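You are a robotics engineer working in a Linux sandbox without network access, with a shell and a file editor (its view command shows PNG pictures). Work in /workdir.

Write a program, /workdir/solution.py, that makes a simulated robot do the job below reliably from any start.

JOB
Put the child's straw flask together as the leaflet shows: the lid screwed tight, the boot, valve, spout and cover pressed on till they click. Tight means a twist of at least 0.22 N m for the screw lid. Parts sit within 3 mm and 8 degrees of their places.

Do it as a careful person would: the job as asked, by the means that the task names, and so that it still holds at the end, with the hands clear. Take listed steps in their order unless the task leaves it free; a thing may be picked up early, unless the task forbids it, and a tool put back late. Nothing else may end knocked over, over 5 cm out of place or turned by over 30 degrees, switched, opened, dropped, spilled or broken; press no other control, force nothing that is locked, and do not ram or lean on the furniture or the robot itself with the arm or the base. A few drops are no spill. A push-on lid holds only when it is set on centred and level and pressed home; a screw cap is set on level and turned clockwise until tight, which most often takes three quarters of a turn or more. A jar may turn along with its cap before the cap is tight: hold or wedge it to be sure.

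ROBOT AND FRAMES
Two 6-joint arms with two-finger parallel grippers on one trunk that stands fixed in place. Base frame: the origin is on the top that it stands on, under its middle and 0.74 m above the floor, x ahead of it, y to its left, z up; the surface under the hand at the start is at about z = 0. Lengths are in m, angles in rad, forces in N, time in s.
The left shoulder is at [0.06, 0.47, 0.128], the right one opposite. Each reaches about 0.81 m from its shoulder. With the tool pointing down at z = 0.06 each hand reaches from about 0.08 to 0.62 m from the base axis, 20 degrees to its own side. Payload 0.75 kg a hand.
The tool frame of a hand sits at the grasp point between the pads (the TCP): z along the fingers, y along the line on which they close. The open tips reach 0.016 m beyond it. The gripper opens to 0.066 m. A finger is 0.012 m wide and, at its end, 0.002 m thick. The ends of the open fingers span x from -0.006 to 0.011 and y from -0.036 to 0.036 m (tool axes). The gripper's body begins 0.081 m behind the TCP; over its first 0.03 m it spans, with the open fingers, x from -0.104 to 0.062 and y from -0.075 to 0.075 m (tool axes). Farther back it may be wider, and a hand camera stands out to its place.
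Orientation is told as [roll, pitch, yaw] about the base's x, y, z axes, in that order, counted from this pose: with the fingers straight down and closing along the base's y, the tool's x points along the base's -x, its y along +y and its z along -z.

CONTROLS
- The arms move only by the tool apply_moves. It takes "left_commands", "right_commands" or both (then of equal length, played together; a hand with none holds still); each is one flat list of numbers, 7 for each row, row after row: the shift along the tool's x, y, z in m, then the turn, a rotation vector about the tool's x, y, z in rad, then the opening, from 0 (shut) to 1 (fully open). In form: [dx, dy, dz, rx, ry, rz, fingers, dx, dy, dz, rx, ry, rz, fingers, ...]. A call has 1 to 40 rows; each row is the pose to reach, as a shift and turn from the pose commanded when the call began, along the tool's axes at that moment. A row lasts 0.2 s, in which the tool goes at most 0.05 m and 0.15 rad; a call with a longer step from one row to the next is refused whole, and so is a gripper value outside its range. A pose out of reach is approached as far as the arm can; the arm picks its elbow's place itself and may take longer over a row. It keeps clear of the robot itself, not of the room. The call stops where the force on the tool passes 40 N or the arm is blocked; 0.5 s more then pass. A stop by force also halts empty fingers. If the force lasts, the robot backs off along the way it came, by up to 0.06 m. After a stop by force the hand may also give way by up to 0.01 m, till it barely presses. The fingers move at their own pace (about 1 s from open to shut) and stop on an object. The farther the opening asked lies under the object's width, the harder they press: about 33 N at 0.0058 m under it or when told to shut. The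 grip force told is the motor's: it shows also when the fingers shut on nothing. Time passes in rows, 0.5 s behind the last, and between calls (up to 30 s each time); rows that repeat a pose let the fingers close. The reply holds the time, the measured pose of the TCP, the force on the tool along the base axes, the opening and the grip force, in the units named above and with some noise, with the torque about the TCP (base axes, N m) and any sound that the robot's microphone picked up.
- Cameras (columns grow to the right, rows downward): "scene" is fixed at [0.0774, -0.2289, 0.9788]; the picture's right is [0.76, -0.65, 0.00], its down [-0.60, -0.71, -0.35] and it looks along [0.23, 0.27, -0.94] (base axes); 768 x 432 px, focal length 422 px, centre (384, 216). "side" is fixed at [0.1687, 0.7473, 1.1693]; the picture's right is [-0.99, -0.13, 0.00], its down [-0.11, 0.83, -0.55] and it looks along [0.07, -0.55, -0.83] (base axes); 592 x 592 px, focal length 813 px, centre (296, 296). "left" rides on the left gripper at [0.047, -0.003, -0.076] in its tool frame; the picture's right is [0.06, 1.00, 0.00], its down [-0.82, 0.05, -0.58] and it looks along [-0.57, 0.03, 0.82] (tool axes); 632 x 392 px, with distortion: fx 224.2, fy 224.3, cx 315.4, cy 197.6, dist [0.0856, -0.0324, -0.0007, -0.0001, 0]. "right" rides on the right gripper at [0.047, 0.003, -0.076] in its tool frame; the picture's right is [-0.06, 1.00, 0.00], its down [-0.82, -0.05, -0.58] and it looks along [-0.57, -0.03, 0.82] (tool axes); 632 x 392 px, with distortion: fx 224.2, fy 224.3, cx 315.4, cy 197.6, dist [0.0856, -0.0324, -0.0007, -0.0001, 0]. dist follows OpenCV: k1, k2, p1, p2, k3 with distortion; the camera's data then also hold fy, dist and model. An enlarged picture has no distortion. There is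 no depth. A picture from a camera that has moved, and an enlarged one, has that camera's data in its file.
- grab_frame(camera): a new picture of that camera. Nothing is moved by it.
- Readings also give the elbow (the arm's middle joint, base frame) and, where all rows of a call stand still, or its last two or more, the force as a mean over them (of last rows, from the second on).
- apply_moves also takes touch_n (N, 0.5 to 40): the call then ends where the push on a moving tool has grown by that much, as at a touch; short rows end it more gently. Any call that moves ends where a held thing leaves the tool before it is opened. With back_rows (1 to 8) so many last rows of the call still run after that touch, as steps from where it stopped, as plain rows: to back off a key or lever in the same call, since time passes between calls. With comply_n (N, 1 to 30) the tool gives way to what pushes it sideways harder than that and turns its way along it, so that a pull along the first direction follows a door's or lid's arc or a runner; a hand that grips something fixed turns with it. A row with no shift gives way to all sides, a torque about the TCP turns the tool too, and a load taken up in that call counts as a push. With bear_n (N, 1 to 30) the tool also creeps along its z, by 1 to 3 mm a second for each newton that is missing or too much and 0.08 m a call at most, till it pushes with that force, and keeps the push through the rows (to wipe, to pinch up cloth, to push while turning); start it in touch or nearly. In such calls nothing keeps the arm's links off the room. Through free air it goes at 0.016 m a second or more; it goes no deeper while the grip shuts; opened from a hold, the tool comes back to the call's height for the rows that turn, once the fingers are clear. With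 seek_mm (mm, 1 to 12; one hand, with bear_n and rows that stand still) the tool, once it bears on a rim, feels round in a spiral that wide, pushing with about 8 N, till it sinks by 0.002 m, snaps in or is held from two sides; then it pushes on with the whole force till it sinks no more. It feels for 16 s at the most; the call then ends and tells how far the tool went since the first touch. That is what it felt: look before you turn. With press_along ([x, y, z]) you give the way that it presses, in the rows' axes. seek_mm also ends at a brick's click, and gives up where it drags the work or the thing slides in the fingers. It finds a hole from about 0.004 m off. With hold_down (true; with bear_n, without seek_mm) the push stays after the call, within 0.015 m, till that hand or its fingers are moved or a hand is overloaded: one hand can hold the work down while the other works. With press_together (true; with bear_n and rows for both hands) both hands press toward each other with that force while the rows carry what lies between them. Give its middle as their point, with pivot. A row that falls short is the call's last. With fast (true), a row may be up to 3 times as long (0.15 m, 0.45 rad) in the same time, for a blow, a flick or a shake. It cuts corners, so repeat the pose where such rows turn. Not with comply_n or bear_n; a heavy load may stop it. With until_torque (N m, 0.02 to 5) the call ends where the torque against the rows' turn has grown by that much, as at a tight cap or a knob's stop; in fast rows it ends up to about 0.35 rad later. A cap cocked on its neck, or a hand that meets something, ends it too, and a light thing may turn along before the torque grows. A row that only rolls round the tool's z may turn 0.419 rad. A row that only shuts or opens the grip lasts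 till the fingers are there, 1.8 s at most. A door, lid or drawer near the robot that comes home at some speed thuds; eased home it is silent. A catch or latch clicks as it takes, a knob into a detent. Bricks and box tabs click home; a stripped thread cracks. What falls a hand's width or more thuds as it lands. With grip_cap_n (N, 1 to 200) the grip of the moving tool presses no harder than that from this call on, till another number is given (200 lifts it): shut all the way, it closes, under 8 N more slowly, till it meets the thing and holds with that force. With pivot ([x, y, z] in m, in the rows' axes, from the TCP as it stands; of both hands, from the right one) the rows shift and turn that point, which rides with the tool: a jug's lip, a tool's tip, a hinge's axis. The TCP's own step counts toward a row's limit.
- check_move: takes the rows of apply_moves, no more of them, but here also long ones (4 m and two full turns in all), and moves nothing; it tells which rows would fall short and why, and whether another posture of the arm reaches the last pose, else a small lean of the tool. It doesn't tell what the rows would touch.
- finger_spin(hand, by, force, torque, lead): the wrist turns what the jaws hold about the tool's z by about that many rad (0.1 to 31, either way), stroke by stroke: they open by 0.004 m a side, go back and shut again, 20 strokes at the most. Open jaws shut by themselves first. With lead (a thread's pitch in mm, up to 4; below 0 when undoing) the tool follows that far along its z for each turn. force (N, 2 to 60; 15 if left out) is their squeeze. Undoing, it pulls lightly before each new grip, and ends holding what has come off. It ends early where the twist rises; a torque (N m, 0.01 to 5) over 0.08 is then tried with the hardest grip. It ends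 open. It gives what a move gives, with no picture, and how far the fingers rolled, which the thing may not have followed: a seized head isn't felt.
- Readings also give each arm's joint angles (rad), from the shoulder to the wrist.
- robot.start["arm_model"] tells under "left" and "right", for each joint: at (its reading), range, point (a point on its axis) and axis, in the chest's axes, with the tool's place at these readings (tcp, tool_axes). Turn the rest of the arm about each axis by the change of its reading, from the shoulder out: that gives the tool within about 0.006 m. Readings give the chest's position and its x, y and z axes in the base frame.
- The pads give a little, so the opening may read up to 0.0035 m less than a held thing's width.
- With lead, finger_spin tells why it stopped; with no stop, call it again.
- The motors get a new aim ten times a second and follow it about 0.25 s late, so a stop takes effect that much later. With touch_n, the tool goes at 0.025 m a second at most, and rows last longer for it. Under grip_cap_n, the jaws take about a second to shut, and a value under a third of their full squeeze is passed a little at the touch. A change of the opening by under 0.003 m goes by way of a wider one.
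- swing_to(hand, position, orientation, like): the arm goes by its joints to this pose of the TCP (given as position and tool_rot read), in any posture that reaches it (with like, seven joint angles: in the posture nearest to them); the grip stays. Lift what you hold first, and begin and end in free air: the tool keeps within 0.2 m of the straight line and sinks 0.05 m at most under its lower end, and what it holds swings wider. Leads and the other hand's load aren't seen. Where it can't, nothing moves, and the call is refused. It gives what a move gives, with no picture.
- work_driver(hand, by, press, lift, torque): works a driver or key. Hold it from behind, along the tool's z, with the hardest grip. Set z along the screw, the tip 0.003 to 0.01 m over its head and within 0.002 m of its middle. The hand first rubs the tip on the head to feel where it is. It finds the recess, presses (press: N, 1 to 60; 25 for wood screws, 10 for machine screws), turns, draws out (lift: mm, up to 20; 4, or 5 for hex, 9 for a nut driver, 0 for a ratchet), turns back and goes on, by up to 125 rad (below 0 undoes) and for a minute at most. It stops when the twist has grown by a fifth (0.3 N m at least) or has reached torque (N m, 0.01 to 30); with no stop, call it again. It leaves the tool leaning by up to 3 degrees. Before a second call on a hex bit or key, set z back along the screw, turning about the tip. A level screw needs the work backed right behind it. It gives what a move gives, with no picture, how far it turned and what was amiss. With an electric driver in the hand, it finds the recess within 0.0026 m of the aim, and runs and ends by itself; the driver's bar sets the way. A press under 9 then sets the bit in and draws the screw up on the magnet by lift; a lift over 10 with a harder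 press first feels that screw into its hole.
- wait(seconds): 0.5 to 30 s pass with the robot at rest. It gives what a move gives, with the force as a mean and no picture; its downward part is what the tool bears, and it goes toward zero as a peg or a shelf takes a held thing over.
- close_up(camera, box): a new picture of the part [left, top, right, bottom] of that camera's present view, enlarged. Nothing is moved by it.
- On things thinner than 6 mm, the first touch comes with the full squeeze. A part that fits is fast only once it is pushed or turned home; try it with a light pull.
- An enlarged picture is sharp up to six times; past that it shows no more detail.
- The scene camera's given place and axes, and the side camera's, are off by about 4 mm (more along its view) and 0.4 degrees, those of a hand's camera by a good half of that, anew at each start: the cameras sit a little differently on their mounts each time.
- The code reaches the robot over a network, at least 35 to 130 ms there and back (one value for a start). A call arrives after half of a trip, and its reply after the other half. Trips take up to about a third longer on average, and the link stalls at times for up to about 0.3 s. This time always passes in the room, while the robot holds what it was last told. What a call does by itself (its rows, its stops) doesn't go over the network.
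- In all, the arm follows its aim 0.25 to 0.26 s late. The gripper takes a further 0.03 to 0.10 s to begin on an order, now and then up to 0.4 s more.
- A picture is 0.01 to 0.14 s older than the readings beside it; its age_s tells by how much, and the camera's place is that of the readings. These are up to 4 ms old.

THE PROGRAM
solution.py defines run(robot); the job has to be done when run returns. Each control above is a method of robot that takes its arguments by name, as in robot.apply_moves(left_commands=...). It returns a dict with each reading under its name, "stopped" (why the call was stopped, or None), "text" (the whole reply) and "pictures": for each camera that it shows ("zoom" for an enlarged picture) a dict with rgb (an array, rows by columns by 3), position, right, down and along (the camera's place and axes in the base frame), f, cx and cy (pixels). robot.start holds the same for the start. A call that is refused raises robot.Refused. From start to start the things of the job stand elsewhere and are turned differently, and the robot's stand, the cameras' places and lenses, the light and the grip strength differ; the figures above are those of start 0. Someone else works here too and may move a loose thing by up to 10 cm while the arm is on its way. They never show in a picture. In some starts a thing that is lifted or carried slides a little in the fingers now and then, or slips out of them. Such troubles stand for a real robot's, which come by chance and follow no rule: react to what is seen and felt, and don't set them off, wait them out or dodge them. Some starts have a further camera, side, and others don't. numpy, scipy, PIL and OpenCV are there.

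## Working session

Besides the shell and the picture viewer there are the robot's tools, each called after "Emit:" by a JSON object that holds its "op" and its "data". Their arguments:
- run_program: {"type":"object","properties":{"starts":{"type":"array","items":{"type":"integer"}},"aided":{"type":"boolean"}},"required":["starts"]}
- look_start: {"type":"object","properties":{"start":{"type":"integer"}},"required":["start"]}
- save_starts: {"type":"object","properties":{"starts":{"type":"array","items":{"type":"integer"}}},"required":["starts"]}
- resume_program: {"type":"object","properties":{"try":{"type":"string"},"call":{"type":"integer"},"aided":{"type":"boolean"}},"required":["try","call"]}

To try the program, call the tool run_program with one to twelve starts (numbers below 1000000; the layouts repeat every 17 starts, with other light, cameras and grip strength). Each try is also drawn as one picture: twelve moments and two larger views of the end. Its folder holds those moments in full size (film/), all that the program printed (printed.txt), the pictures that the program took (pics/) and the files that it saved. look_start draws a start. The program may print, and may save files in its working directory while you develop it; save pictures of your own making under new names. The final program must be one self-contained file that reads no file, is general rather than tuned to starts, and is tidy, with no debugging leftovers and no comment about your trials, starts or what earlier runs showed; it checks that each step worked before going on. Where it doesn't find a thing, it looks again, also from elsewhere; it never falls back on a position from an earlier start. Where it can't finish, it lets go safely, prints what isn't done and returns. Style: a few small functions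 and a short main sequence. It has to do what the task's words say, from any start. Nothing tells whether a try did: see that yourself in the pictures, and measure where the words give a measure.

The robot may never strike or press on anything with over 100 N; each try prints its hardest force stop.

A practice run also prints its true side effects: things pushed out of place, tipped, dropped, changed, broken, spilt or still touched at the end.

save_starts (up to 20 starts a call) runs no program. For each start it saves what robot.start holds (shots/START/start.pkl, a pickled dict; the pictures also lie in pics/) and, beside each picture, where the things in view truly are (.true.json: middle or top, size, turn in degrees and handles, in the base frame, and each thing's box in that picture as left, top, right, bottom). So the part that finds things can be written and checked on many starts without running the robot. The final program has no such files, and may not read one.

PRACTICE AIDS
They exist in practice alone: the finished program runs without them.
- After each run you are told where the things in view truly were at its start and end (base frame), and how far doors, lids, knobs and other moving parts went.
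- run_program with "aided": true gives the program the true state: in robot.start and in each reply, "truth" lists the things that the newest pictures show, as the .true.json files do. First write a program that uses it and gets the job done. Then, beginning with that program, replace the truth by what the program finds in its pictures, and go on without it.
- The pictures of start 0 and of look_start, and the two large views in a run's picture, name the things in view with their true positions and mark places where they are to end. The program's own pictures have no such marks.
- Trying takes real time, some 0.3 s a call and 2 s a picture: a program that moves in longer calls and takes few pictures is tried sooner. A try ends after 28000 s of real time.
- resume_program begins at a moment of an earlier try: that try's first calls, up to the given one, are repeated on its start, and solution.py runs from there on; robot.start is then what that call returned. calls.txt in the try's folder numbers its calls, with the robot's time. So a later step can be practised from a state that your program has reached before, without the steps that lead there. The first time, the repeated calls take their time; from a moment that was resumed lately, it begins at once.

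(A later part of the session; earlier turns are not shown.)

View /workdir/tmp/a.png

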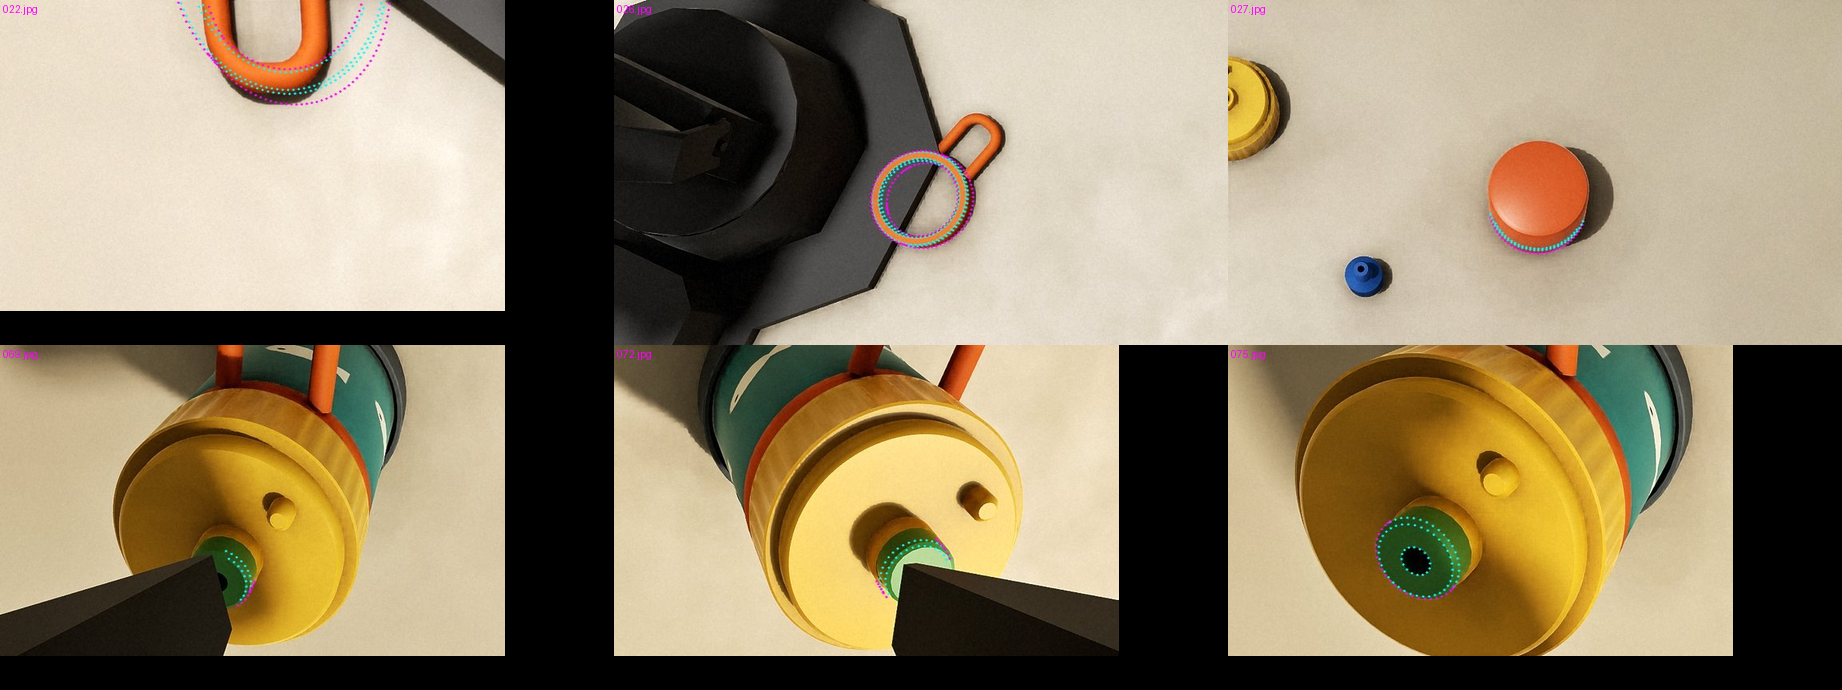

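```bash
cd /workdir && wc -l src/*.py && cat src/a_head.py src/b_shapes.py src/c_vision.py
```

```text
   73 src/a_head.py
  173 src/b_shapes.py
  236 src/c_vision.py
  202 src/d_arm.py
  157 src/e_hand.py
  150 src/f_room.py
   86 src/g_find.py
  179 src/h_plan.py
  547 src/i_steps.py
 1803 total
"""Assemble a child's straw flask: boot, flask, ring, seal, lid, straw, spout, valve, cover."""
from collections import namedtuple
from copy import copy
from itertools import chain, groupby, islice

import cv2
import numpy as np
from scipy.sparse.csgraph import dijkstra
from scipy.spatial import ConvexHull
from scipy.spatial.transform import Rotation

UP = np.array([0., 0., 1.])
LEVEL = np.eye(3)


class Trouble(Exception):
    """A step did not work out."""


class Moved(Trouble):
    """A part was found elsewhere than noted, and is noted anew."""


def first(options, complaint):
    for option in options:
        return option
    raise Trouble(complaint)


def unit(v):
    return v / (np.linalg.norm(v, axis=-1, keepdims=True) + 1e-15)


def turn(v):
    return Rotation.from_rotvec(v).as_matrix()


def angle(R):
    return Rotation.from_matrix(R).as_rotvec()


def ry(a):
    return np.array([[np.cos(a), 0, np.sin(a)], [0, 1, 0], [-np.sin(a), 0, np.cos(a)]])


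def rz(a):
    return np.array([[np.cos(a), -np.sin(a), 0], [np.sin(a), np.cos(a), 0], [0, 0, 1]])


def ramp(x, low, high):
    return np.clip((x - low) / (high - low), 0, 1)


def between(a, b):
    """The shortest rotation that takes the direction a to the direction b."""
    axis = np.cross(a, b) + [1e-8, 0, 0]
    return turn(unit(axis) * np.arctan2(np.linalg.norm(axis), a @ b))


def apart(a, b):
    """The distance between two points, seen from above."""
    return np.hypot(a[0] - b[0], a[1] - b[1])


def circle(radius, n):
    a = np.linspace(0, 2 * np.pi, n, endpoint=False)
    return radius * np.column_stack([np.cos(a), np.sin(a), 0 * a])


def block(xs, ys, zs):
    """Points 2 cm apart or closer that fill a box given in mm."""
    axes = [np.linspace(low, high, int(np.ceil((high - low) / 20)) + 1) / 1000 for low, high in (xs, ys, zs)]
    return np.stack(np.meshgrid(*axes), -1).reshape(-1, 3)

# ---------------------------------------------------------------- the parts

class Shape:
    """A turned body: stretches from (radius, height) to (radius, height), each with its colour."""

    def __init__(self, stretches, tints):
        self.stretches, self.tints = np.array(stretches), np.array([*tints, ''])
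        self.starts, self.steps = self.stretches[:, 0], self.stretches[:, 1] - self.stretches[:, 0]
        self.corners = np.unique(self.stretches.reshape(-1, 2).round(5), axis=0)
        self.radius, self.height = self.corners.max(0)
        outer = self.corners[ConvexHull(self.corners).vertices]
        self.hull = np.vstack([circle(r, 16) + z * UP for r, z in outer if r > 0])

    def topped(self, other, height):
        """This shape with another on it at this height, without what no view from above shows."""
        whole = Shape([*self.stretches, *(other.stretches + [0, height])], [*self.tints[:-1], *other.tints[:-1]])
        r, z = np.vstack([whole.starts + whole.steps * t for t in (.05, .5, .95)]).T
        eyes = np.array([(x, 0, .3) for x in (-.15, -.03, .03, .3, 1)])
        met = np.hstack([whole.hit(0 * UP, LEVEL, eye, unit(np.column_stack([r, 0 * r, z]) - eye))[1] for eye in eyes])
        keep = np.union1d(met[met >= 0], 0)
        return Shape(whole.stretches[keep], whole.tints[keep])

    def hit(self, o, R, eye, rays):
        """How far each ray from the eye goes to the part at (o, R), and the stretch it meets (-1: none)."""
        p, d = (eye - o) @ R, rays @ R
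        (r0, z0), (dr, dz) = self.starts.T, self.steps.T
        dz = np.where(abs(dz) < 1e-5, 1e-5, dz)
        s0, s1 = (p[2] - z0) / dz, d[:, 2:] / dz
        a0, a1 = r0 + dr * s0, dr * s1
        a = (d[:, :2] ** 2).sum(1)[:, None] - a1 * a1 + 1e-18
        b = (d[:, :2] @ p[:2])[:, None] - a0 * a1
        disc = b * b - a * (p[:2] @ p[:2] - a0 * a0)
        t = (np.sqrt(abs(disc)) * np.array([1, -1])[:, None, None] - b) / a
        t = np.where((disc > 0) & (t > 0) & (abs(s0 + s1 * t - .5) <= .5), t, 9.).min(0)
        return t.min(1), np.where(t.min(1) < 9, t.argmin(1), -1)

    def contours(self, o, R, eye, spacing):
        """Points and tangents on the part's circles and on the outlines of its walls."""
        e = (eye - o) @ R
        facing, rows = np.arctan2(e[1], e[0]), []
        for r, z in self.corners:
            n = int(np.clip(2 * np.pi * r / spacing, 16, 120)) * (r > 0)
            rows += [(facing + 2 * np.pi * k / n, r, z, 0, 1, 0) for k in range(n)]
        for (r, z), (dr, dz) in zip(self.starts, self.steps):
            c = (r + dr / dz * (e[2] - z)) / np.hypot(*e[:2]) if dz > 1e-4 else 2
            n = int(np.hypot(dr, dz) / spacing) * (abs(c) < 1)
            rows += [(facing + side * np.arccos(c), r + dr * (k + .5) / n, z + dz * (k + .5) / n, dr, 0, dz)
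                     for k in range(n) for side in (1, -1)]
        a, r, z, out, around, up = np.array(rows).T
        c, s = np.cos(a), np.sin(a)
        tangents = np.column_stack([out * c - around * s, out * s + around * c, up])
        return np.column_stack([r * c, r * s, z]) @ R.T + o, unit(tangents) @ R.T

    def edges(self, o, R, pic, veil=None, spacing=8):
        """The edges that pic would show: points, pixels, pixel normals and the colours on either side."""
        eye = pic['position']
        pixel = np.linalg.norm(o + R[:, 2] * self.height / 2 - eye) / pic['f']
        P, T = self.contours(o, R, eye, spacing * pixel)
        side = unit(np.cross(T, P - eye))
        (ta, a), (tb, b) = (self.hit(o, R, eye, unit(P + side * g - eye)) for g in (4e-5, -4e-5))
        plus, minus, n = self.tints[a], self.tints[b], unit(self.steps)
        seen = (abs(ta - tb) > .003) | ((n[a] * n[b]).sum(1) < .85) | (plus != minus)
        seen &= (np.maximum(ta, tb) > np.linalg.norm(P - eye, axis=1) - 6e-4) & (np.maximum(a, b) >= 0)
        seen &= in_view(pic, project(pic, P), 3)
        if veil:
            seen[seen] = ~veil(P[seen])
        P, T, side, plus, minus = (x[seen] for x in (P, T, side, plus, minus))
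        wide_plus, wide_minus = (self.tints[self.hit(o, R, eye, unit(P + side * g * spacing * pixel - eye))[1]] for g in (.6, -.6))
        uv = project(pic, P)
        N = unit(project(pic, P + T * 1e-4) - uv)[:, ::-1] * [1, -1]
        N *= np.sign(((project(pic, P + side * 1e-4) - uv) * N).sum(1))[:, None]
        return dict(P=P, uv=uv, N=N, plus=plus, minus=minus, border=(plus != minus) & (wide_plus == plus) & (wide_minus == minus))


def turned(*outline):
    """A shape from its outline as (radius, height) in mm, each run of corners led by its colour."""
    corners, tints = [], []
    for item in outline:
        if isinstance(item, str):
            tint = item
        else:
            corners.append(np.array(item) / 1000)
            tints.append(tint)
    return Shape(list(zip(corners, corners[1:])), tints[1:])


SHAPES = dict(
    boot=turned('dark', (0, 0), (30, 0), (31, 1), (31, 21.6), (30.6, 22), (29.4, 22), (27.9, 18.3), (27.9, 4), (0, 4)),
    flask=turned('teal', (0, 0), (26.5, 0), (27.5, .6), (27.5, 87.7), (26.5, 90), 'steel', (20.1, 90), (20.1, 104.1),
                 (21.2, 104.9), (21.2, 114), (20.1, 114.8), (20.1, 116), (18.5, 116), 'black', (18.5, 5), (0, 5)),
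    ring=turned('orange', (22.2, 0), (26.9, 0), (27.5, .6), (27.5, 9.3), (26.8, 10), (22.8, 10), (21.8, 9), (21.8, 1.1), (22.2, 0)),
    seal=turned('white', (7.3, 0), (15, 0), (16.9, 2), (16.9, 8.6), (21, 8.6), (21, 12), (8.8, 12), (7.3, 10), (7.3, 0)),
    lid=turned('yellow', (0, 0), (27, 0), (28, .9), (28, 24.3), (27.4, 25), (24.65, 25), (24.65, 30.5), (23.7, 32),
               (7.2, 32), (7.2, 37.4), (6.6, 38), (5.35, 38), (3.9, 35.3), (3.9, 20), (0, 20)),
    straw=turned('green', (0, 0), (2.6, 0), (3.6, 2), (3.6, 121.3), (7, 121.3), (7, 129), (6.2, 130), (2.4, 130),
                 (2.4, 100), (0, 100)),
    spout=turned('blue', (0, 0), (10.5, 0), (10.5, 16), (5.5, 21), (5, 31), (4, 33), (2, 33), (2, 20), (0, 20)),
    valve=turned('red', (0, 0), (6, 0), (6, 11), (5, 12), (0, 12)),
    cover=turned('orange', (0, 0), (27, 0), (28, .8), (28, 42), (26.8, 46), (0, 46)))
PEG = turned('yellow', (0, 0), (3, 0), (3, 5.5), (2, 6.5), (0, 6.5))
HOLDER = turned('wood', (0, 0), (42, 0), (42, 36), (0, 36))
LOOP = np.array([(x, y, 5) for x in (32, 38, 44, 50) for y in (-11, 11)] + [(56.5, y, 5) for y in (-5, 0, 5)]) / 1000
PEG_OFFSET, STRAW_FOOT = .017, .005

# For each part: the width and height at which it is gripped; over the table, the height of its foot when it
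# can first touch the rest of the flask, when it is let go, and when it is home; whether it clicks home; and
# how much of its outline a picture must show.
Facts = namedtuple('Facts', 'width grip entry release seat clicks outline')
FACTS = dict(boot=Facts(.062, .011, 0, 0, 0, False, .55),
             flask=Facts(.055, .065, .022, .004, .004, True, .55),
             ring=Facts(.055, .008, .120, .095, .094, False, .55),
             seal=Facts(.042, .0105, .120, .116, .1115, False, .55),
             lid=Facts(.056, .014, .124, .112, .112, False, .6),
             straw=Facts(.014, .120, .144, .031, .021, False, .7),
             valve=Facts(.012, .0105, .145, .138, .138, True, .78),
             spout=Facts(.021, .011, .153, .138, .138, True, .75),
             cover=Facts(.056, .027, .150, .131, .131, True, .75))
TIGHT_LID = .106


class Part:
    """A thing with the place o of its foot and its axes R. A ring's loop, at its height, lies along R's x.

    A part is aloft from when it is let go on the stack until it is known to be home.
    """

    def __init__(self, name, o=0 * UP, R=LEVEL, shape=None):
        self.name, self.shape, self.facts = name, shape or SHAPES[name], FACTS.get(name)
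        self.o, self.R, self.doubt, self.aloft = np.array(o, float), R, .006, False
        self.loop, self.peg = (0. if name == 'ring' else None), None

    def at(self, height):
        return self.o + self.R[:, 2] * height

    def placed(self, o, R):
        twin = copy(self)
        twin.o, twin.R = np.array(o, float), R
        return twin

    def moved(self, p, R):
        return self.placed(p + R @ self.o, R @ self.R)

    def aligned(self, o, axis):
        return self.placed(o, between(self.R[:, 2], axis) @ self.R)

    def points(self):
        own = self.shape.hull if self.loop is None else np.vstack([self.shape.hull, LOOP + self.loop * UP])
        return own @ self.R.T + self.o

    def loop_posts(self):
        return [] if self.loop is None else [(x, y, .007, z + .005) for x, y, z in self.points()[-len(LOOP):]]

    def posts(self):
        """Upright cylinders (x, y, radius, top) that cover it."""
        top, length = self.points()[:, 2].max(), self.shape.height
        heights = np.linspace(0, length, int(apart(self.o, self.at(length)) / .012) + 1)
        return [(*self.at(height)[:2], self.shape.radius, top) for height in heights] + self.loop_posts()

    def upright(self):
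        return self.R[2, 2] > .85


def stacked(heights, base):
    """The flask as far as it is put together: these parts at these heights, standing where base does."""
    stack = base.placed(base.o, base.R)
    stack.name, stack.shape, stack.facts, stack.loop = 'stack', SHAPES['boot'], FACTS['boot'], heights.get('ring')
    for name, height in heights.items():
        if name != 'valve':
            stack.shape = stack.shape.topped(SHAPES[name], height)
        if name == 'flask' or height == TIGHT_LID:
            stack.facts = FACTS[name]._replace(grip=max(.085, height + FACTS[name].grip))
    return stack

# ---------------------------------------------------------------- seeing

HUES = dict(orange=(15, 13, .4), yellow=(43, 14, .62), red=(-2, 14, .5),      # hue, its spread, least saturation
            green=(118, 32, .3), teal=(175, 28, .22), blue=(218, 20, .5))
FINGER = np.array([(7.7, 0, 15.9), (7.7, 2, 15.9), (-2, 0, 15.9), (-2, 2, 15.9),      # one finger's corners, shut
                   (25.7, 6.5, -61), (25.7, 31, -61), (-26.7, 6.5, -61), (-26.7, 31, -61)]) / 1000


def project(pic, P):
    d = P - pic['position']
    z = np.maximum(d @ pic['along'], 1e-3)
    x, y = d @ pic['right'] / z, d @ pic['down'] / z
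    k1, k2 = pic.get('dist', (0, 0))[:2]
    r2 = np.minimum(x * x + y * y, 3.)
    k = 1 + k1 * r2 + k2 * r2 * r2
    return np.stack([pic['cx'] + pic['f'] * x * k, pic['cy'] + pic.get('fy', pic['f']) * y * k], -1)


def in_view(pic, uv, margin):
    return (uv > margin).all(-1) & (uv < np.array(pic['rgb'].shape[1::-1]) - margin - 1).all(-1)


def cropped(pic, scale=1, low=(0, 0), high=(None, None)):
    """The part of a picture between two corners, scaled."""
    part = {k: pic[k] for k in ('position', 'right', 'down', 'along', 'dist') if k in pic}
    return dict(part, f=pic['f'] * scale, fy=pic.get('fy', pic['f']) * scale,
                cx=(pic['cx'] - low[0]) * scale, cy=(pic['cy'] - low[1]) * scale,
                rgb=cv2.resize(pic['rgb'][low[1]:high[1], low[0]:high[0]], None, fx=scale, fy=scale, interpolation=cv2.INTER_AREA))


def layer(pic, tint):
    """How much each pixel has this tint, from 0 to 1; 'soft' is the smoothed picture itself."""
    if tint not in pic:
        im = cv2.GaussianBlur(pic['rgb'].astype(np.float32), (0, 0), .8)
        r, g, b = np.moveaxis(im, 2, 0)
        value = np.maximum(np.maximum(r, g), b)
        chroma = value - np.minimum(np.minimum(r, g), b)
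        if tint in HUES:
            hue, spread, least = HUES[tint]
            off = abs((np.degrees(np.arctan2(1.732 * (g - b), 2 * r - g - b)) - hue + 180) % 360 - 180)
            im = ramp(off, spread + 6, spread - 2) * ramp(chroma / (value + 12) - least, -.1, .1) * ramp(chroma, 12, 25)
        elif tint in ('dark', 'white'):
            table = (value > .6 * np.percentile(value, 90)) & (chroma < .45 * value) | (value == value.max())
            cool, light = (b + 3) / (r + 3), value / np.median(value[table])
            im = ramp(cool - np.median(cool[table]), 0, .11) * (ramp(light, .85, .65) if tint == 'dark' else ramp(light, .3, .5))
        elif tint in ('black', 'finger'):
            im = ramp(value, 65, 35) if tint == 'black' else ramp(value, 160, 70)
        elif tint != 'soft':
            im = 0 * value
        pic[tint] = im
    return pic[tint]


def search(pic, shape, o, R, spread, veil=None, depths=(1,)):
    """Slide the part's edges over the picture within spread of o; the best (score, place) at each depth."""
    eye, middle = pic['position'], o + R[:, 2] * shape.height / 2
    depth = (middle - eye) @ pic['along']
    small = cropped(pic, min(1, 60 / (pic['f'] / depth * 2 * max(shape.radius, .014))))
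    im = layer(small, 'soft')
    g = cv2.Sobel(im, -1, 1, 0, scale=1 / 8) + 1j * cv2.Sobel(im, -1, 0, 1, scale=1 / 8)
    g = (g * g).sum(2)
    g = g / (abs(g) + .25 * (im.mean(2) + 10))
    tints = sorted(set(shape.tints) - {'', 'steel'})
    maps = [g.real, g.imag] + [layer(small, t) for t in tints]
    reach = int(spread * small['f'] / depth) + 1
    stack = np.dstack([cv2.GaussianBlur(m.astype(np.float32), (0, 0), 1) for m in maps])
    stack = cv2.copyMakeBorder(stack, *[reach + 4] * 4, cv2.BORDER_CONSTANT)
    matches = []
    for k in depths:
        at = o + (middle - eye) * (k - 1)
        e = shape.edges(at, R, small, veil, 3)
        if e['border'].sum() < 8:
            continue
        low = e['uv'].min(0).astype(int) - 4
        size = e['uv'].max(0).astype(int) + 5 - low
        stamp = np.zeros((size[1], size[0], len(maps)), np.float32)
        weight = np.where(e['border'], 1, .4)
        facing = (e['N'] @ [1, 1j]) ** 2 * weight / weight.sum()
        marks = [(0, 0, facing.real), (1, 0, facing.imag)] + [
            (2 + i, side * 2.5, side * e['border'] * (1. * (e['plus'] == t) - (e['minus'] == t)) / e['border'].sum() / 2)
            for i, t in enumerate(tints) for side in (1, -1)]
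        for channel, out, values in marks:
            u, v = (e['uv'] + out * e['N'] - low).astype(int).T
            np.add.at(stamp[..., channel], (v, u), values)
        window = stack[low[1] + 4:, low[0] + 4:][:size[1] + 2 * reach, :size[0] + 2 * reach]
        _, score, _, (u, v) = cv2.minMaxLoc(cv2.matchTemplate(window, stamp, cv2.TM_CCORR))
        matches.append((score, at + ((u - reach) * pic['right'] + (v - reach) * pic['down']) * depth * k / small['f']))
    return sorted(matches, key=lambda match: -match[0])


def across(image, e, t):
    """The image along each edge point's normal, at the offsets t."""
    at = (e['uv'][:, None] + e['N'][:, None] * t[:, None] - .5).astype(np.float32)
    return cv2.remap(image, at[..., 0], at[..., 1], cv2.INTER_LINEAR, borderMode=cv2.BORDER_REPLICATE)


def offsets(pic, e, reach):
    """How far from each expected edge point the picture has an edge, and how much to trust it."""
    t = np.arange(-1.5 * reach - 1, 1.5 * reach + 1.01, .5)
    im = across(layer(pic, 'soft'), e, t)
    edge = np.linalg.norm(np.gradient(im, t, axis=1), axis=2) / np.sqrt(im.mean((1, 2)) + 10)[:, None]
    gain = np.exp(-.5 * (t / reach) ** 2) * np.ones_like(edge)
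    for tint in set(e['plus']) | set(e['minus']):
        rise = np.gradient(across(layer(pic, tint), e, t), t, axis=1) * (1. * (e['plus'] == tint) - (e['minus'] == tint))[:, None]
        gain *= 1 + 20 * np.clip(rise, 0, .15) * (reach > 3)
    peaks = (edge[:, 1:-1] >= edge[:, :-2]) & (edge[:, 1:-1] >= edge[:, 2:])
    k, i = np.argmax((np.sqrt(edge) * gain)[:, 1:-1] * peaks, 1) + 1, np.arange(len(edge))
    a, b, c = edge[i, k - 1], edge[i, k], edge[i, k + 1]
    return (t[k] + np.clip(.25 * (a - c) / np.minimum(a - 2 * b + c, -1e-9), -.5, .5),
            ramp(b, .2, 1) * peaks[i, k - 1] * np.where(e['border'], 1, .4))


def slopes(pic, e):
    """Pixels that each edge point moves along its normal for a shift of one metre along x, y and z."""
    return np.column_stack([((project(pic, e['P'] + d) - e['uv']) * e['N']).sum(1) / 1e-5 for d in np.eye(3) * 1e-5])


def fit(pic, shape, o, R, lean, veil=None, reaches=(14, 14, 10, 7, 5, 3, 3, 2, 2)):
    """Bend the pose (o, R) of a part onto the picture's edges; lean is how far its axis may be off.

    Gives the share of its outline that was found, its pose, and the information matrix of
    (shift of o, turn about R's x and y).
    """
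    axis, prior = R[:, 2], np.diag(1 / np.array([.02, .02, .02, lean, lean]) ** 2)
    for reach in reaches:
        e = shape.edges(o, R, pic, veil)
        if e['border'].sum() < 12:
            return 0, o, R, prior
        off, trust = offsets(pic, e, reach)
        g = slopes(pic, e)
        J = np.column_stack([g, np.cross(e['P'] - o, g) @ R[:, :2]])
        back, x = np.r_[0, 0, 0, np.cross(R[:, 2], axis) @ R[:, :2]], np.zeros(5)
        for width in (1, .6, .4, .3):
            weighted = J.T * trust / (1 + ((off - J @ x) / (reach * width)) ** 2) ** 2 / (reach / 2 + .5) ** 2
            x = np.linalg.solve(weighted @ J + prior, weighted @ off + prior @ back)
        o, R = o + x[:3], turn(R[:, :2] @ x[3:]) @ R
    found = (abs(off - J @ x) < np.maximum(1.2, .00018 * np.linalg.norm(g, axis=1))) & (trust > .1)
    return np.average(found, weights=np.where(e['border'], 1, .2)), o, R, weighted @ J


def locate(pic, shape, o, R, spread, depth_spread, lean, veil=None):
    """Search for a part about (o, R), at several depths and leans if need be, and give the best fit."""
    middle = o + R[:, 2] * shape.height / 2
    depth = min((end - pic['position']) @ pic['along'] for end in (o, o + R[:, 2] * shape.height))
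    steps, starts = int(np.clip(depth_spread / depth / .03, 1, 5)), []
    leans = [(0, 0)] + [(k * np.cos(a), k * np.sin(a)) for k in (.025, .06, .1, .2, .33) if k < 2.5 * lean for a in np.arange(6) * 1.047]
    best = 0, o, R, None
    for i, tilt in enumerate(leans):
        tilted = turn(R[:, :2] @ tilt) @ R
        matches = search(pic, shape, middle - tilted[:, 2] * shape.height / 2, tilted, spread, veil, 1.03 ** np.arange(-steps, steps + 1))
        for _, at in matches[:1]:
            matches += search(pic, shape, at, tilted, .003, veil, (.985, 1, 1.015))[:1]
        starts = sorted(starts + [(*match, tilted) for match in matches], key=lambda start: -start[0])
        if i in (0, len(leans) - 1):
            for _, at, axes in starts[:1] + [(0, o, R)] * (i == 0) + starts[1:4]:
                best = max(best, fit(pic, shape, at, axes, lean, veil), key=lambda result: result[0])
                if best[0] > .85:
                    return best
            starts = []
    return best


class Veil:
    """A test for the points that a hand's fingers, at (p, R), or other parts hide in a picture."""

    def __init__(self, pic, parts, p=None, R=None, opening=0):
        self.pic, self.parts, self.covered = pic, parts, np.zeros(pic['rgb'].shape[:2], np.uint8)
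        for side in (1, -1) if p is not None else ():
            hull = cv2.convexHull(project(pic, (FINGER + [0, opening / 2, 0]) * [1, side, 1] @ R.T + p).astype(np.int32))
            cv2.fillConvexPoly(self.covered, hull, 1)
            cv2.polylines(self.covered, [hull], True, 1, int(.025 * pic['f']))

    def __call__(self, P):
        pic, eye = self.pic, self.pic['position']
        u, v = np.clip(project(pic, P), 0, np.array(self.covered.shape[::-1]) - 1).astype(int).T
        hidden = self.covered[v, u] > 0
        for part in self.parts:
            for way in (pic['right'], -pic['right'], pic['down'], -pic['down']):
                reach = part.shape.hit(part.o, part.R, eye, unit(P + way * .0008 - eye))[0]
                hidden |= reach < np.linalg.norm(P - eye, axis=1) - .001
        return hidden


def fingers_seen(pic, p, R, opening):
    """How far the fingers appear from where they are read, and the share of their outline found."""
    P, T, inside = [], [], []
    for side in (1, -1):
        corners = (FINGER + [0, opening / 2, 0]) * [1, side, 1] @ R.T + p
        for a, b, share in ((0, 2, .9), (2, 6, .35), (1, 5, .3)):
            for f in np.linspace(.1 * share, share, 10):
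                P.append(corners[a] + f * (corners[b] - corners[a]))
                T.append(corners[b] - corners[a])
                inside.append(corners.mean(0))
    P, T, inside = np.array(P), np.array(T), np.array(inside)
    N = unit(project(pic, P + T * .01) - project(pic, P))[:, ::-1] * [1, -1]
    N *= np.sign(((project(pic, inside) - project(pic, P)) * N).sum(1))[:, None]
    shift = np.zeros(3)
    for reach in (10, 10, 7, 5, 3, 2, 2):
        e = dict(P=P + shift, uv=project(pic, P + shift), N=N, plus=np.full(len(P), 'finger'), minus=np.full(len(P), ''), border=True)
        (off, trust), J = offsets(pic, e, reach), slopes(pic, e)
        weighted = J.T * trust / (1 + (off / reach) ** 2) ** 2
        shift += np.linalg.solve(weighted @ J + LEVEL / .003 ** 2, weighted @ off - shift / .003 ** 2)
    return shift, np.mean((abs(off) < .8) & (trust > .1))


def sample(pic, tint, P):
    """The tint at those of the points that are in view."""
    uv = project(pic, P)
    u, v = uv[in_view(pic, uv, 0)].astype(int).T
    return layer(pic, tint)[v, u]


def aim_loop(pic, part):
    """Turn the part about its axis so that its loop lies where the picture shows it."""
    def share(R):
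        rod, beside = (sample(pic, 'orange', (LOOP * [1, k, 1] + part.loop * UP) @ R.T + part.o).sum() for k in (1, 1.7))
        return (rod - .5 * beside) / len(LOOP)

    best = max((part.R @ rz(a) for a in np.arange(0, 2 * np.pi, .06)), key=share)
    if share(best) > .45:
        part.R = best


def peg_scores(pic, stack, places, veil):
    """How much of the outline of the lid's peg the picture shows at each of these places."""
    scores = []
    for place in places:
        e = PEG.edges(stack.o + stack.R @ place, stack.R, pic, veil, 4)
        if len(e['P']) < 8:
            scores.append(np.nan)
            continue
        im = across(layer(pic, 'soft'), e, np.arange(-2., 3))
        step = np.linalg.norm(im[:, 2:] - im[:, :-2], axis=2).max(1) / (im.mean((1, 2)) + 10)
        scores.append(np.mean(ramp(step, .02, .08)))
    return scores
```

```bash
cd /workdir && cat src/d_arm.py src/e_hand.py
```

```text
# ---------------------------------------------------------------- one arm

SHOULDER = dict(left=np.array([.06, .47, .128]), right=np.array([.06, -.47, .128]))
SIGNS = dict(left=np.array([-1, 1, 1, -1, 1, -1]), right=np.ones(6))
UPPER_ARM, FOREARM, HAND = np.array([.06, 0, .3]), .3, .1997
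PAD = np.array([.003, 0, .0105])                           # the point of the tool that goes on a part's axis
FULL_OPENING = .066
STIFFNESS = np.array([43, 265, 227, 10, 37, 10.4])         # of the joints, in N m per rad
LINK_DOUBT = np.array([[5, 3, 1.5, 6, 7, 12], [1, 1, 1, 11, 5, 10], [1, 1, 1, 3, 4, 8], [1, 1, 1, 11, 27, 35],
                       [1, 1, .5, 4, 10, 20], [.5, 1, 1, 9, 8, 40], [.7, .7, .7, 5, 5, 8]]).ravel() / 1000


def links(side, q, errors=None):
    """The frames of the arm's base and six links at joint angles q, each shifted and turned by its error."""
    p, R, frames = SHOULDER[side], LEVEL, []
    joints = zip((LEVEL, rz(q[0]), ry(q[1]), ry(q[2]), rz(q[3]), ry(q[4]), rz(q[5])),
                 (0 * UP, 0 * UP, UPPER_ARM, FOREARM * UP, 0 * UP, 0 * UP, HAND * UP))
    for i, (joint, link) in enumerate(joints):
        R = R @ joint
        p = p + R @ link
        if errors is not None:
            p, R = p + R @ errors[6 * i:6 * i + 3], R @ turn(errors[6 * i + 3:6 * i + 6])
        frames.append((p, R))
    return frames


def joints_for(side, p, R):
    """The joint angles that put the tool at (p, R), or None where it is out of reach."""
    w = p - HAND * R[:, 2] - SHOULDER[side]
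    upper, slant = np.linalg.norm(UPPER_ARM), np.arctan2(UPPER_ARM[0], UPPER_ARM[2])
    c = (w @ w - upper ** 2 - FOREARM ** 2) / (2 * upper * FOREARM)
    if abs(c) > .995:
        return None
    waist, bend = np.arctan2(w[1], w[0]), np.arccos(c)
    lift = np.arctan2(np.hypot(w[0], w[1]), w[2]) - np.arctan2(FOREARM * np.sin(bend), upper + FOREARM * np.cos(bend))
    M = (rz(waist) @ ry(lift + bend)).T @ R
    way = np.copysign(1, M[0, 2])
    return np.array([waist, lift - slant, bend + slant, np.arctan2(way * M[1, 2], way * M[0, 2]),
                     way * np.arccos(np.clip(M[2, 2], -1, 1)), np.arctan2(way * M[2, 1], -way * M[2, 0])])


def bearing(side, p):
    return np.arctan2(p[1] - SHOULDER[side][1], p[0] - SHOULDER[side][0])


def pointing(side, p, pitch=0., heading=0.):
    """The tool's axes at p: fingers down, leant away from the shoulder by pitch, then turned by heading."""
    return rz(bearing(side, p) + heading) @ ry(np.pi - pitch)


def in_rows(side, start, aims):
    """The joint aims, with more put between those that lie farther apart than a row may go."""
    rows = []
    for a, b in zip([start, *aims], aims):
        (p0, R0), (p, R) = links(side, a)[-1], links(side, b)[-1]
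        n = int(max(np.linalg.norm(p - p0) / .04, np.linalg.norm(angle(R0.T @ R)) / .145)) + 1
        rows += [a + (b - a) * k / n for k in range(1, n + 1)]
    return rows


class Arm:
    """Moves one arm by its true pose: the read pose corrected by what its camera has taught it."""

    def __init__(self, robot, side):
        self.robot, self.side = robot, side
        self.errors, self.mount = np.zeros(len(LINK_DOUBT)), np.zeros(3)
        self.grip, self.heard = 1., ''
        self.sense(robot.start)
        self.aim = self.resting_aim()

    def sense(self, reply):
        side = self.side
        self.read = (np.array(reply[side + '_position']),
                     Rotation.from_euler('xyz', reply[side + '_tool_rot']).as_matrix() @ ry(np.pi))
        self.q = joints_for(side, *self.read)
        if self.q is None:
            self.q = np.delete(reply[side + '_joint angles'], 2) * SIGNS[side]
        self.opening, self.force = reply[side + '_opening'], np.array(reply[side + '_force'])
        self.torque, self.stopped = np.array(reply[side + '_wrist_torque']), reply.get('stopped')
        self.heard += str(reply.get('heard', ''))
        return reply

    def clicked(self):
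        return 'snap' in self.heard

    def pose(self, q=None):
        return links(self.side, self.q if q is None else q, self.errors)[-1]

    def solve(self, p, R):
        """The joint readings at which the tool truly is at (p, R)."""
        want_p, want_R = p, R
        for _ in range(4):
            q = joints_for(self.side, want_p, want_R)
            if q is None:
                raise Trouble('a place is out of reach')
            got_p, got_R = self.pose(q)
            want_p, want_R = want_p + p - got_p, R @ got_R.T @ want_R
        return q

    def slack(self, q):
        """How far each joint's aim lies from it at rest, and how far either way friction holds it."""
        band = .003 + .04 * np.linalg.norm((links(self.side, q)[3][0] - SHOULDER[self.side])[:2])
        return np.array([0, -band - .002, -.005, 0, -.002, 0]), np.array([.004, band, .009, .004, .005, .004]) * .7

    def resting_aim(self):
        return self.q + self.slack(self.q)[0]

    def send(self, aims, **options):
        """Command these joint aims, one after another."""
        aims = in_rows(self.side, self.aim, aims)
        for batch in (aims[i:i + 40] for i in range(0, len(aims), 40)):
            (p0, R0), poses = links(self.side, self.aim)[-1], [links(self.side, aim)[-1] for aim in batch]
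            rows = [float(x) for p, R in poses for x in (*((p - p0) @ R0), *angle(R0.T @ R), self.grip)]
            reply = self.sense(self.robot.apply_moves(**{self.side + '_commands': rows}, **options))
            self.aim = batch[-1]
            if self.stopped or np.linalg.norm(poses[-1][0] - self.read[0]) > .03 and 'out of reach' in reply['text']:
                self.aim, self.stopped = self.resting_aim(), self.stopped or 'out of reach'
                return

    def lead(self, path):
        """Take the joints through path in free air, leading each by its friction."""
        last, aims = self.q, []
        lag, band = self.slack(last)
        lead = np.clip(self.aim - last - lag, -2.5 * band, 2.5 * band)
        self.aim = last + lag + lead
        for q in path:
            lag, band = self.slack(q)
            lead, last = np.clip(lead + 4 * (q - last), np.minimum(-band, lead), np.maximum(band, lead)), q
            aims.append(q + lag + lead)
        self.send(aims)

    def swing(self, q):
        """Go by the joints to a posture near by."""
        aim = q + self.slack(q)[0]
        p, R = links(self.side, aim)[-1]
        self.sense(self.robot.swing_to(hand=self.side, position=p.tolist(), like=np.insert(aim * SIGNS[self.side], 2, 0).tolist(),
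                                       orientation=Rotation.from_matrix(R @ ry(np.pi)).as_euler('xyz').tolist()))
        self.aim = self.resting_aim() if self.stopped else aim

    def follow(self, path):
        """Go through these postures: in rows, but with a swing where the wrist bends from one side to the other."""
        for bend, stretch in groupby((q for q in path if abs(q[4]) > .17), lambda q: np.sign(q[4])):
            stretch, self.stopped = list(stretch), None
            if bend != np.sign(self.q[4]):
                self.swing(stretch[0])
            if not self.stopped:
                self.lead(stretch)
            if self.stopped:
                raise Trouble(f'the {self.side} arm was stopped: {self.stopped}')

    def line(self, p, R, step=.025):
        """Joint waypoints on the straight way to (p, R)."""
        p0, R0 = self.pose()
        v = angle(R @ R0.T)
        n = int(max(np.linalg.norm(p - p0) / step, np.linalg.norm(v) / .1)) + 1
        return [self.solve(p0 + (p - p0) * t, turn(v * t) @ R0) for t in np.arange(1, n + 1) / n]

    def glide(self, p, R, step=.025):
        self.follow(self.line(p, R, step))

    def miss(self, p, R, point):
        """How far a point that rides with the tool is from where the pose (p, R) would put it."""
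        now_p, now_R = self.pose()
        return p + R @ point - now_p - now_R @ point

    def settle(self, p, R, point=0 * UP, within=.0005, height=.0015):
        """Creep to (p, R) until the point is so near its place, sideways and in height; less near, the longer it takes."""
        far = 0
        for leeway in 1 + np.arange(14) / 7:
            miss, askew = self.miss(p, R, point), np.linalg.norm(angle(R @ self.pose()[1].T))
            trace('miss', miss)
            if max(np.hypot(*miss[:2]) / within, abs(miss[2]) / height, askew / .012) < leeway:
                return
            far = (far + 1) * (np.linalg.norm(miss) > .008)
            if far > 3:
                break
            self.glide(p, R, .01)
        raise Trouble(f'the {self.side} hand does not get to its place')

    def strain(self, point, force):
        """How far the joints must aim beyond their place to push with this force at this point."""
        frames = links(self.side, self.q, self.errors)
        return np.array([R[:, k] @ np.cross(point - p, force) for (p, _), (_, R), k
                         in zip(frames, frames[1:], (2, 1, 1, 2, 1, 2))]) / STIFFNESS

    def press(self, point, newtons):
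        """Push straight down at this point for a moment."""
        (p, R), rest = self.pose(), self.resting_aim()
        lead = self.slack(self.q)[1] * np.clip((self.solve(p - UP * .002, R) - self.q) / .002, -1, 1)
        strain = self.strain(point, -UP * newtons)
        self.send([rest + lead + strain * share for share in (.2, .45, .7, .9, 1, 1, 1, 1, .5)] + [rest])

    def relax(self):
        """Stop pushing on anything."""
        self.send([(self.aim + self.resting_aim()) / 2, self.resting_aim()])

    def fingers(self, opening):
        """Open or shut the fingers to this width and wait for them."""
        self.grip = min(1., opening / FULL_OPENING)
        self.send([self.aim] * 2)


# ---------------------------------------------------------------- an arm with its camera

def zoom_on(robot, camera, pic, points, margin):
    """An enlarged picture of these points, which pic tells where to find; None if they are out of view."""
    size, uv = np.array(pic['rgb'].shape[1::-1]), project(pic, points)
    low, high = np.clip(uv.min(0) - margin, 0, size), np.clip(uv.max(0) + margin, 0, size)
    if (high - low).min() < 8:
        return None
    half = np.maximum((high - low) / 2, size / 12)
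    middle = np.clip((low + high) / 2, half, size - half)
    return robot.close_up(camera=camera, box=[int(x) for x in np.r_[middle - half, middle + half]])['pictures']['zoom']


class Camera:
    """A fixed camera."""

    def __init__(self, robot, name):
        self.robot, self.name, self.lens = robot, name, robot.start['pictures'][name]

    def picture(self, points=None, margin=0):
        pic = None if points is None else zoom_on(self.robot, self.name, self.lens, points, margin)
        return pic or self.robot.grab_frame(camera=self.name)['pictures'][self.name]

    @staticmethod
    def veil(pic, others):
        return Veil(pic, others)


class Hand(Arm):
    """An arm that learns its link errors, with a Kalman filter, from the parts that it looks at."""

    def __init__(self, robot, side):
        super().__init__(robot, side)
        pic, (p, R) = robot.start['pictures'][side], self.read
        self.lens, self.eye, self.eye_axes = pic, (pic['position'] - p) @ R, R.T @ self.axes(pic)
        self.doubt = np.diag(np.r_[LINK_DOUBT, np.zeros(5)] ** 2)
        self.part = self.held = self.view = None
        self.blind = Veil(self.placed(pic, (0 * UP, LEVEL)), (), 0 * UP, LEVEL, FULL_OPENING)

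    @staticmethod
    def axes(pic):
        return np.column_stack([pic['right'], pic['down'], pic['along']])

    def placed(self, pic, pose=None):
        """The picture with the camera's true place in it."""
        p, R = pose or self.pose()
        right, down, along = (R @ self.eye_axes).T
        keep = {k: pic[k] for k in ('rgb', 'f', 'fy', 'cx', 'cy', 'dist') if k in pic}
        return dict(keep, position=p + R @ (self.eye + self.mount), right=right, down=down, along=along)

    def faces(self, part, p, R):
        """Whether the camera has most of a part well in view, and not behind a finger, with the open tool at (p, R)."""
        around = circle(.005 + part.shape.radius / 2, 8) @ part.R.T
        P = (np.vstack([around + part.at(share * part.shape.height) for share in (.4, .7, 1)]) - p) @ R
        return np.mean(in_view(self.blind.pic, project(self.blind.pic, P), 25) & ~self.blind(P)) > .85

    def veil(self, pic, others):
        return Veil(pic, others, *self.pose(), self.opening)

    def picture(self, points=None, margin=0):
        """A new picture, enlarged on the points if there are any."""
        pic = None if points is None else zoom_on(self.robot, self.side, self.placed(self.lens), points, margin)
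        pic = pic or self.robot.grab_frame(camera=self.side)['pictures'][self.side]
        R = self.axes(pic) @ self.eye_axes.T
        q = joints_for(self.side, pic['position'] - R @ self.eye, turn(angle(R)))
        self.q = self.q if q is None else q
        return self.placed(pic)

    def seat_camera(self):
        """Find how the camera sits on the hand from where it sees the open fingers."""
        shift, found = fingers_seen(self.picture(), *self.pose(), self.opening)
        if found > .7:
            self.mount = self.mount - shift @ self.pose()[1]
        return found > .7

    def watch(self, part):
        """Begin to follow a part."""
        self.part = part
        height = .006 if part.aloft else .001 if part.name in ('stack', 'straw') else .0005
        lean = .08 if part.aloft or not part.upright() else .03 if part.name == 'straw' else .003
        self.doubt[-5:], self.doubt[:, -5:] = 0, 0
        self.doubt += np.diag(np.r_[LINK_DOUBT * .05, part.doubt, part.doubt, height, lean, lean] ** 2)

    def sensitivity(self):
        """How the watched part's seen pose changes with the link errors and its own pose."""
        columns, o, across_axis = [], self.part.o, self.part.R[:, :2]
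        for p, R in links(self.side, self.q, self.errors):
            columns += [np.r_[-axis, 0, 0] for axis in R.T]
            columns += [np.r_[-np.cross(axis, o - p), -axis @ across_axis] for axis in R.T]
        return np.column_stack(columns + list(np.eye(5)))

    def look(self, others=()):
        """Look at the watched part, which others may hide, and learn from it. True if it was seen."""
        part, H = self.part, self.sensitivity()
        expected = H @ self.doubt @ H.T
        top = np.column_stack([LEVEL, np.cross(part.R[:, :2].T, part.R[:, 2] * part.shape.height * .7).T])
        at_top, lean = top @ expected @ top.T, .004 + np.sqrt(expected[3:, 3:].trace())
        sight = part.at(part.shape.height) - self.placed(self.lens)['position']
        spread = .003 + 2.5 * np.sqrt(np.linalg.eigvalsh(at_top).max())
        depth_spread = 3 / np.sqrt(unit(sight) @ np.linalg.solve(at_top, unit(sight)))
        pic = self.picture(part.points(), 3 + spread / np.linalg.norm(sight) * self.lens['f'])
        veil = self.veil(pic, [*others, self.carried()] if self.held else others)
        found, o, R, information = locate(pic, part.shape, part.o, part.R, spread, depth_spread, lean, veil)
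        trace('look', self, part, pic, veil, found, o, R, spread, depth_spread, lean)
        if found < part.facts.outline:
            return False
        change = np.r_[o - part.o, np.cross(part.R[:, 2], R[:, 2]) @ part.R[:, :2]]
        noise = np.linalg.inv(information + np.eye(5)) + np.diag([.0002, .0002, .0003, .003, .003]) ** 2
        inverse = np.linalg.inv(expected + noise)
        trace('chi', change @ inverse @ change)
        if change @ inverse @ change > 25:
            return False
        gain = self.doubt @ H.T @ inverse
        step, self.doubt = gain @ change, self.doubt - gain @ H @ self.doubt
        self.errors = self.errors + step[:-5]
        part.o, part.R = part.o + step[-5:-2], turn(part.R[:, :2] @ step[-2:]) @ part.R
        part.doubt = max(.004, np.sqrt(self.doubt[-5:-3, -5:-3].trace()))
        self.view = self.placed(pic)
        if part.loop is not None:
            aim_loop(self.view, part)
        return True

    def carried(self):
        """The held part where it is now; self.held has it in the tool's frame."""
        return self.held.moved(*self.pose())

    def take_hold(self, part):
        p, R = self.pose()
        self.held = part.moved(-p @ R, R.T)

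    def measure(self, part, spread, lean, others=()):
        """The part where a new picture shows it, near the pose that it has; None if it is not seen there."""
        pic = self.picture(part.points(), 3 + spread * 6 * self.lens['f'])
        veil = self.veil(pic, others)
        found, o, R, _ = locate(pic, part.shape, part.o, part.R, spread, spread, lean, veil)
        trace('hold', self, part, pic, veil, found, o, R, spread, spread, lean)
        return part.placed(o, R) if found > part.facts.outline else None

    def holds(self):
        """Whether the shut fingers still have the held part between them."""
        return self.opening > .3 * self.held.facts.width

    def measure_hold(self):
        """Measure how the held part sits in the fingers, where it may have slid or swung. True if it was seen there."""
        for swing in (0, .2, -.2, .4, -.4) if self.holds() else ():
            guess = self.held.moved(PAD - ry(swing) @ PAD, ry(swing))
            seen = self.measure(guess.moved(*self.pose()), .012 + .012 * bool(swing), .05)
            if seen:
                self.take_hold(seen)
                return True
        return False

    def tool_for(self, o, axis, R):
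        """The tool pose, turned as little as can be from R, that puts the held part's foot at o along axis."""
        R = between(R @ self.held.R[:, 2], axis) @ R
        return o - R @ self.held.o, R
```

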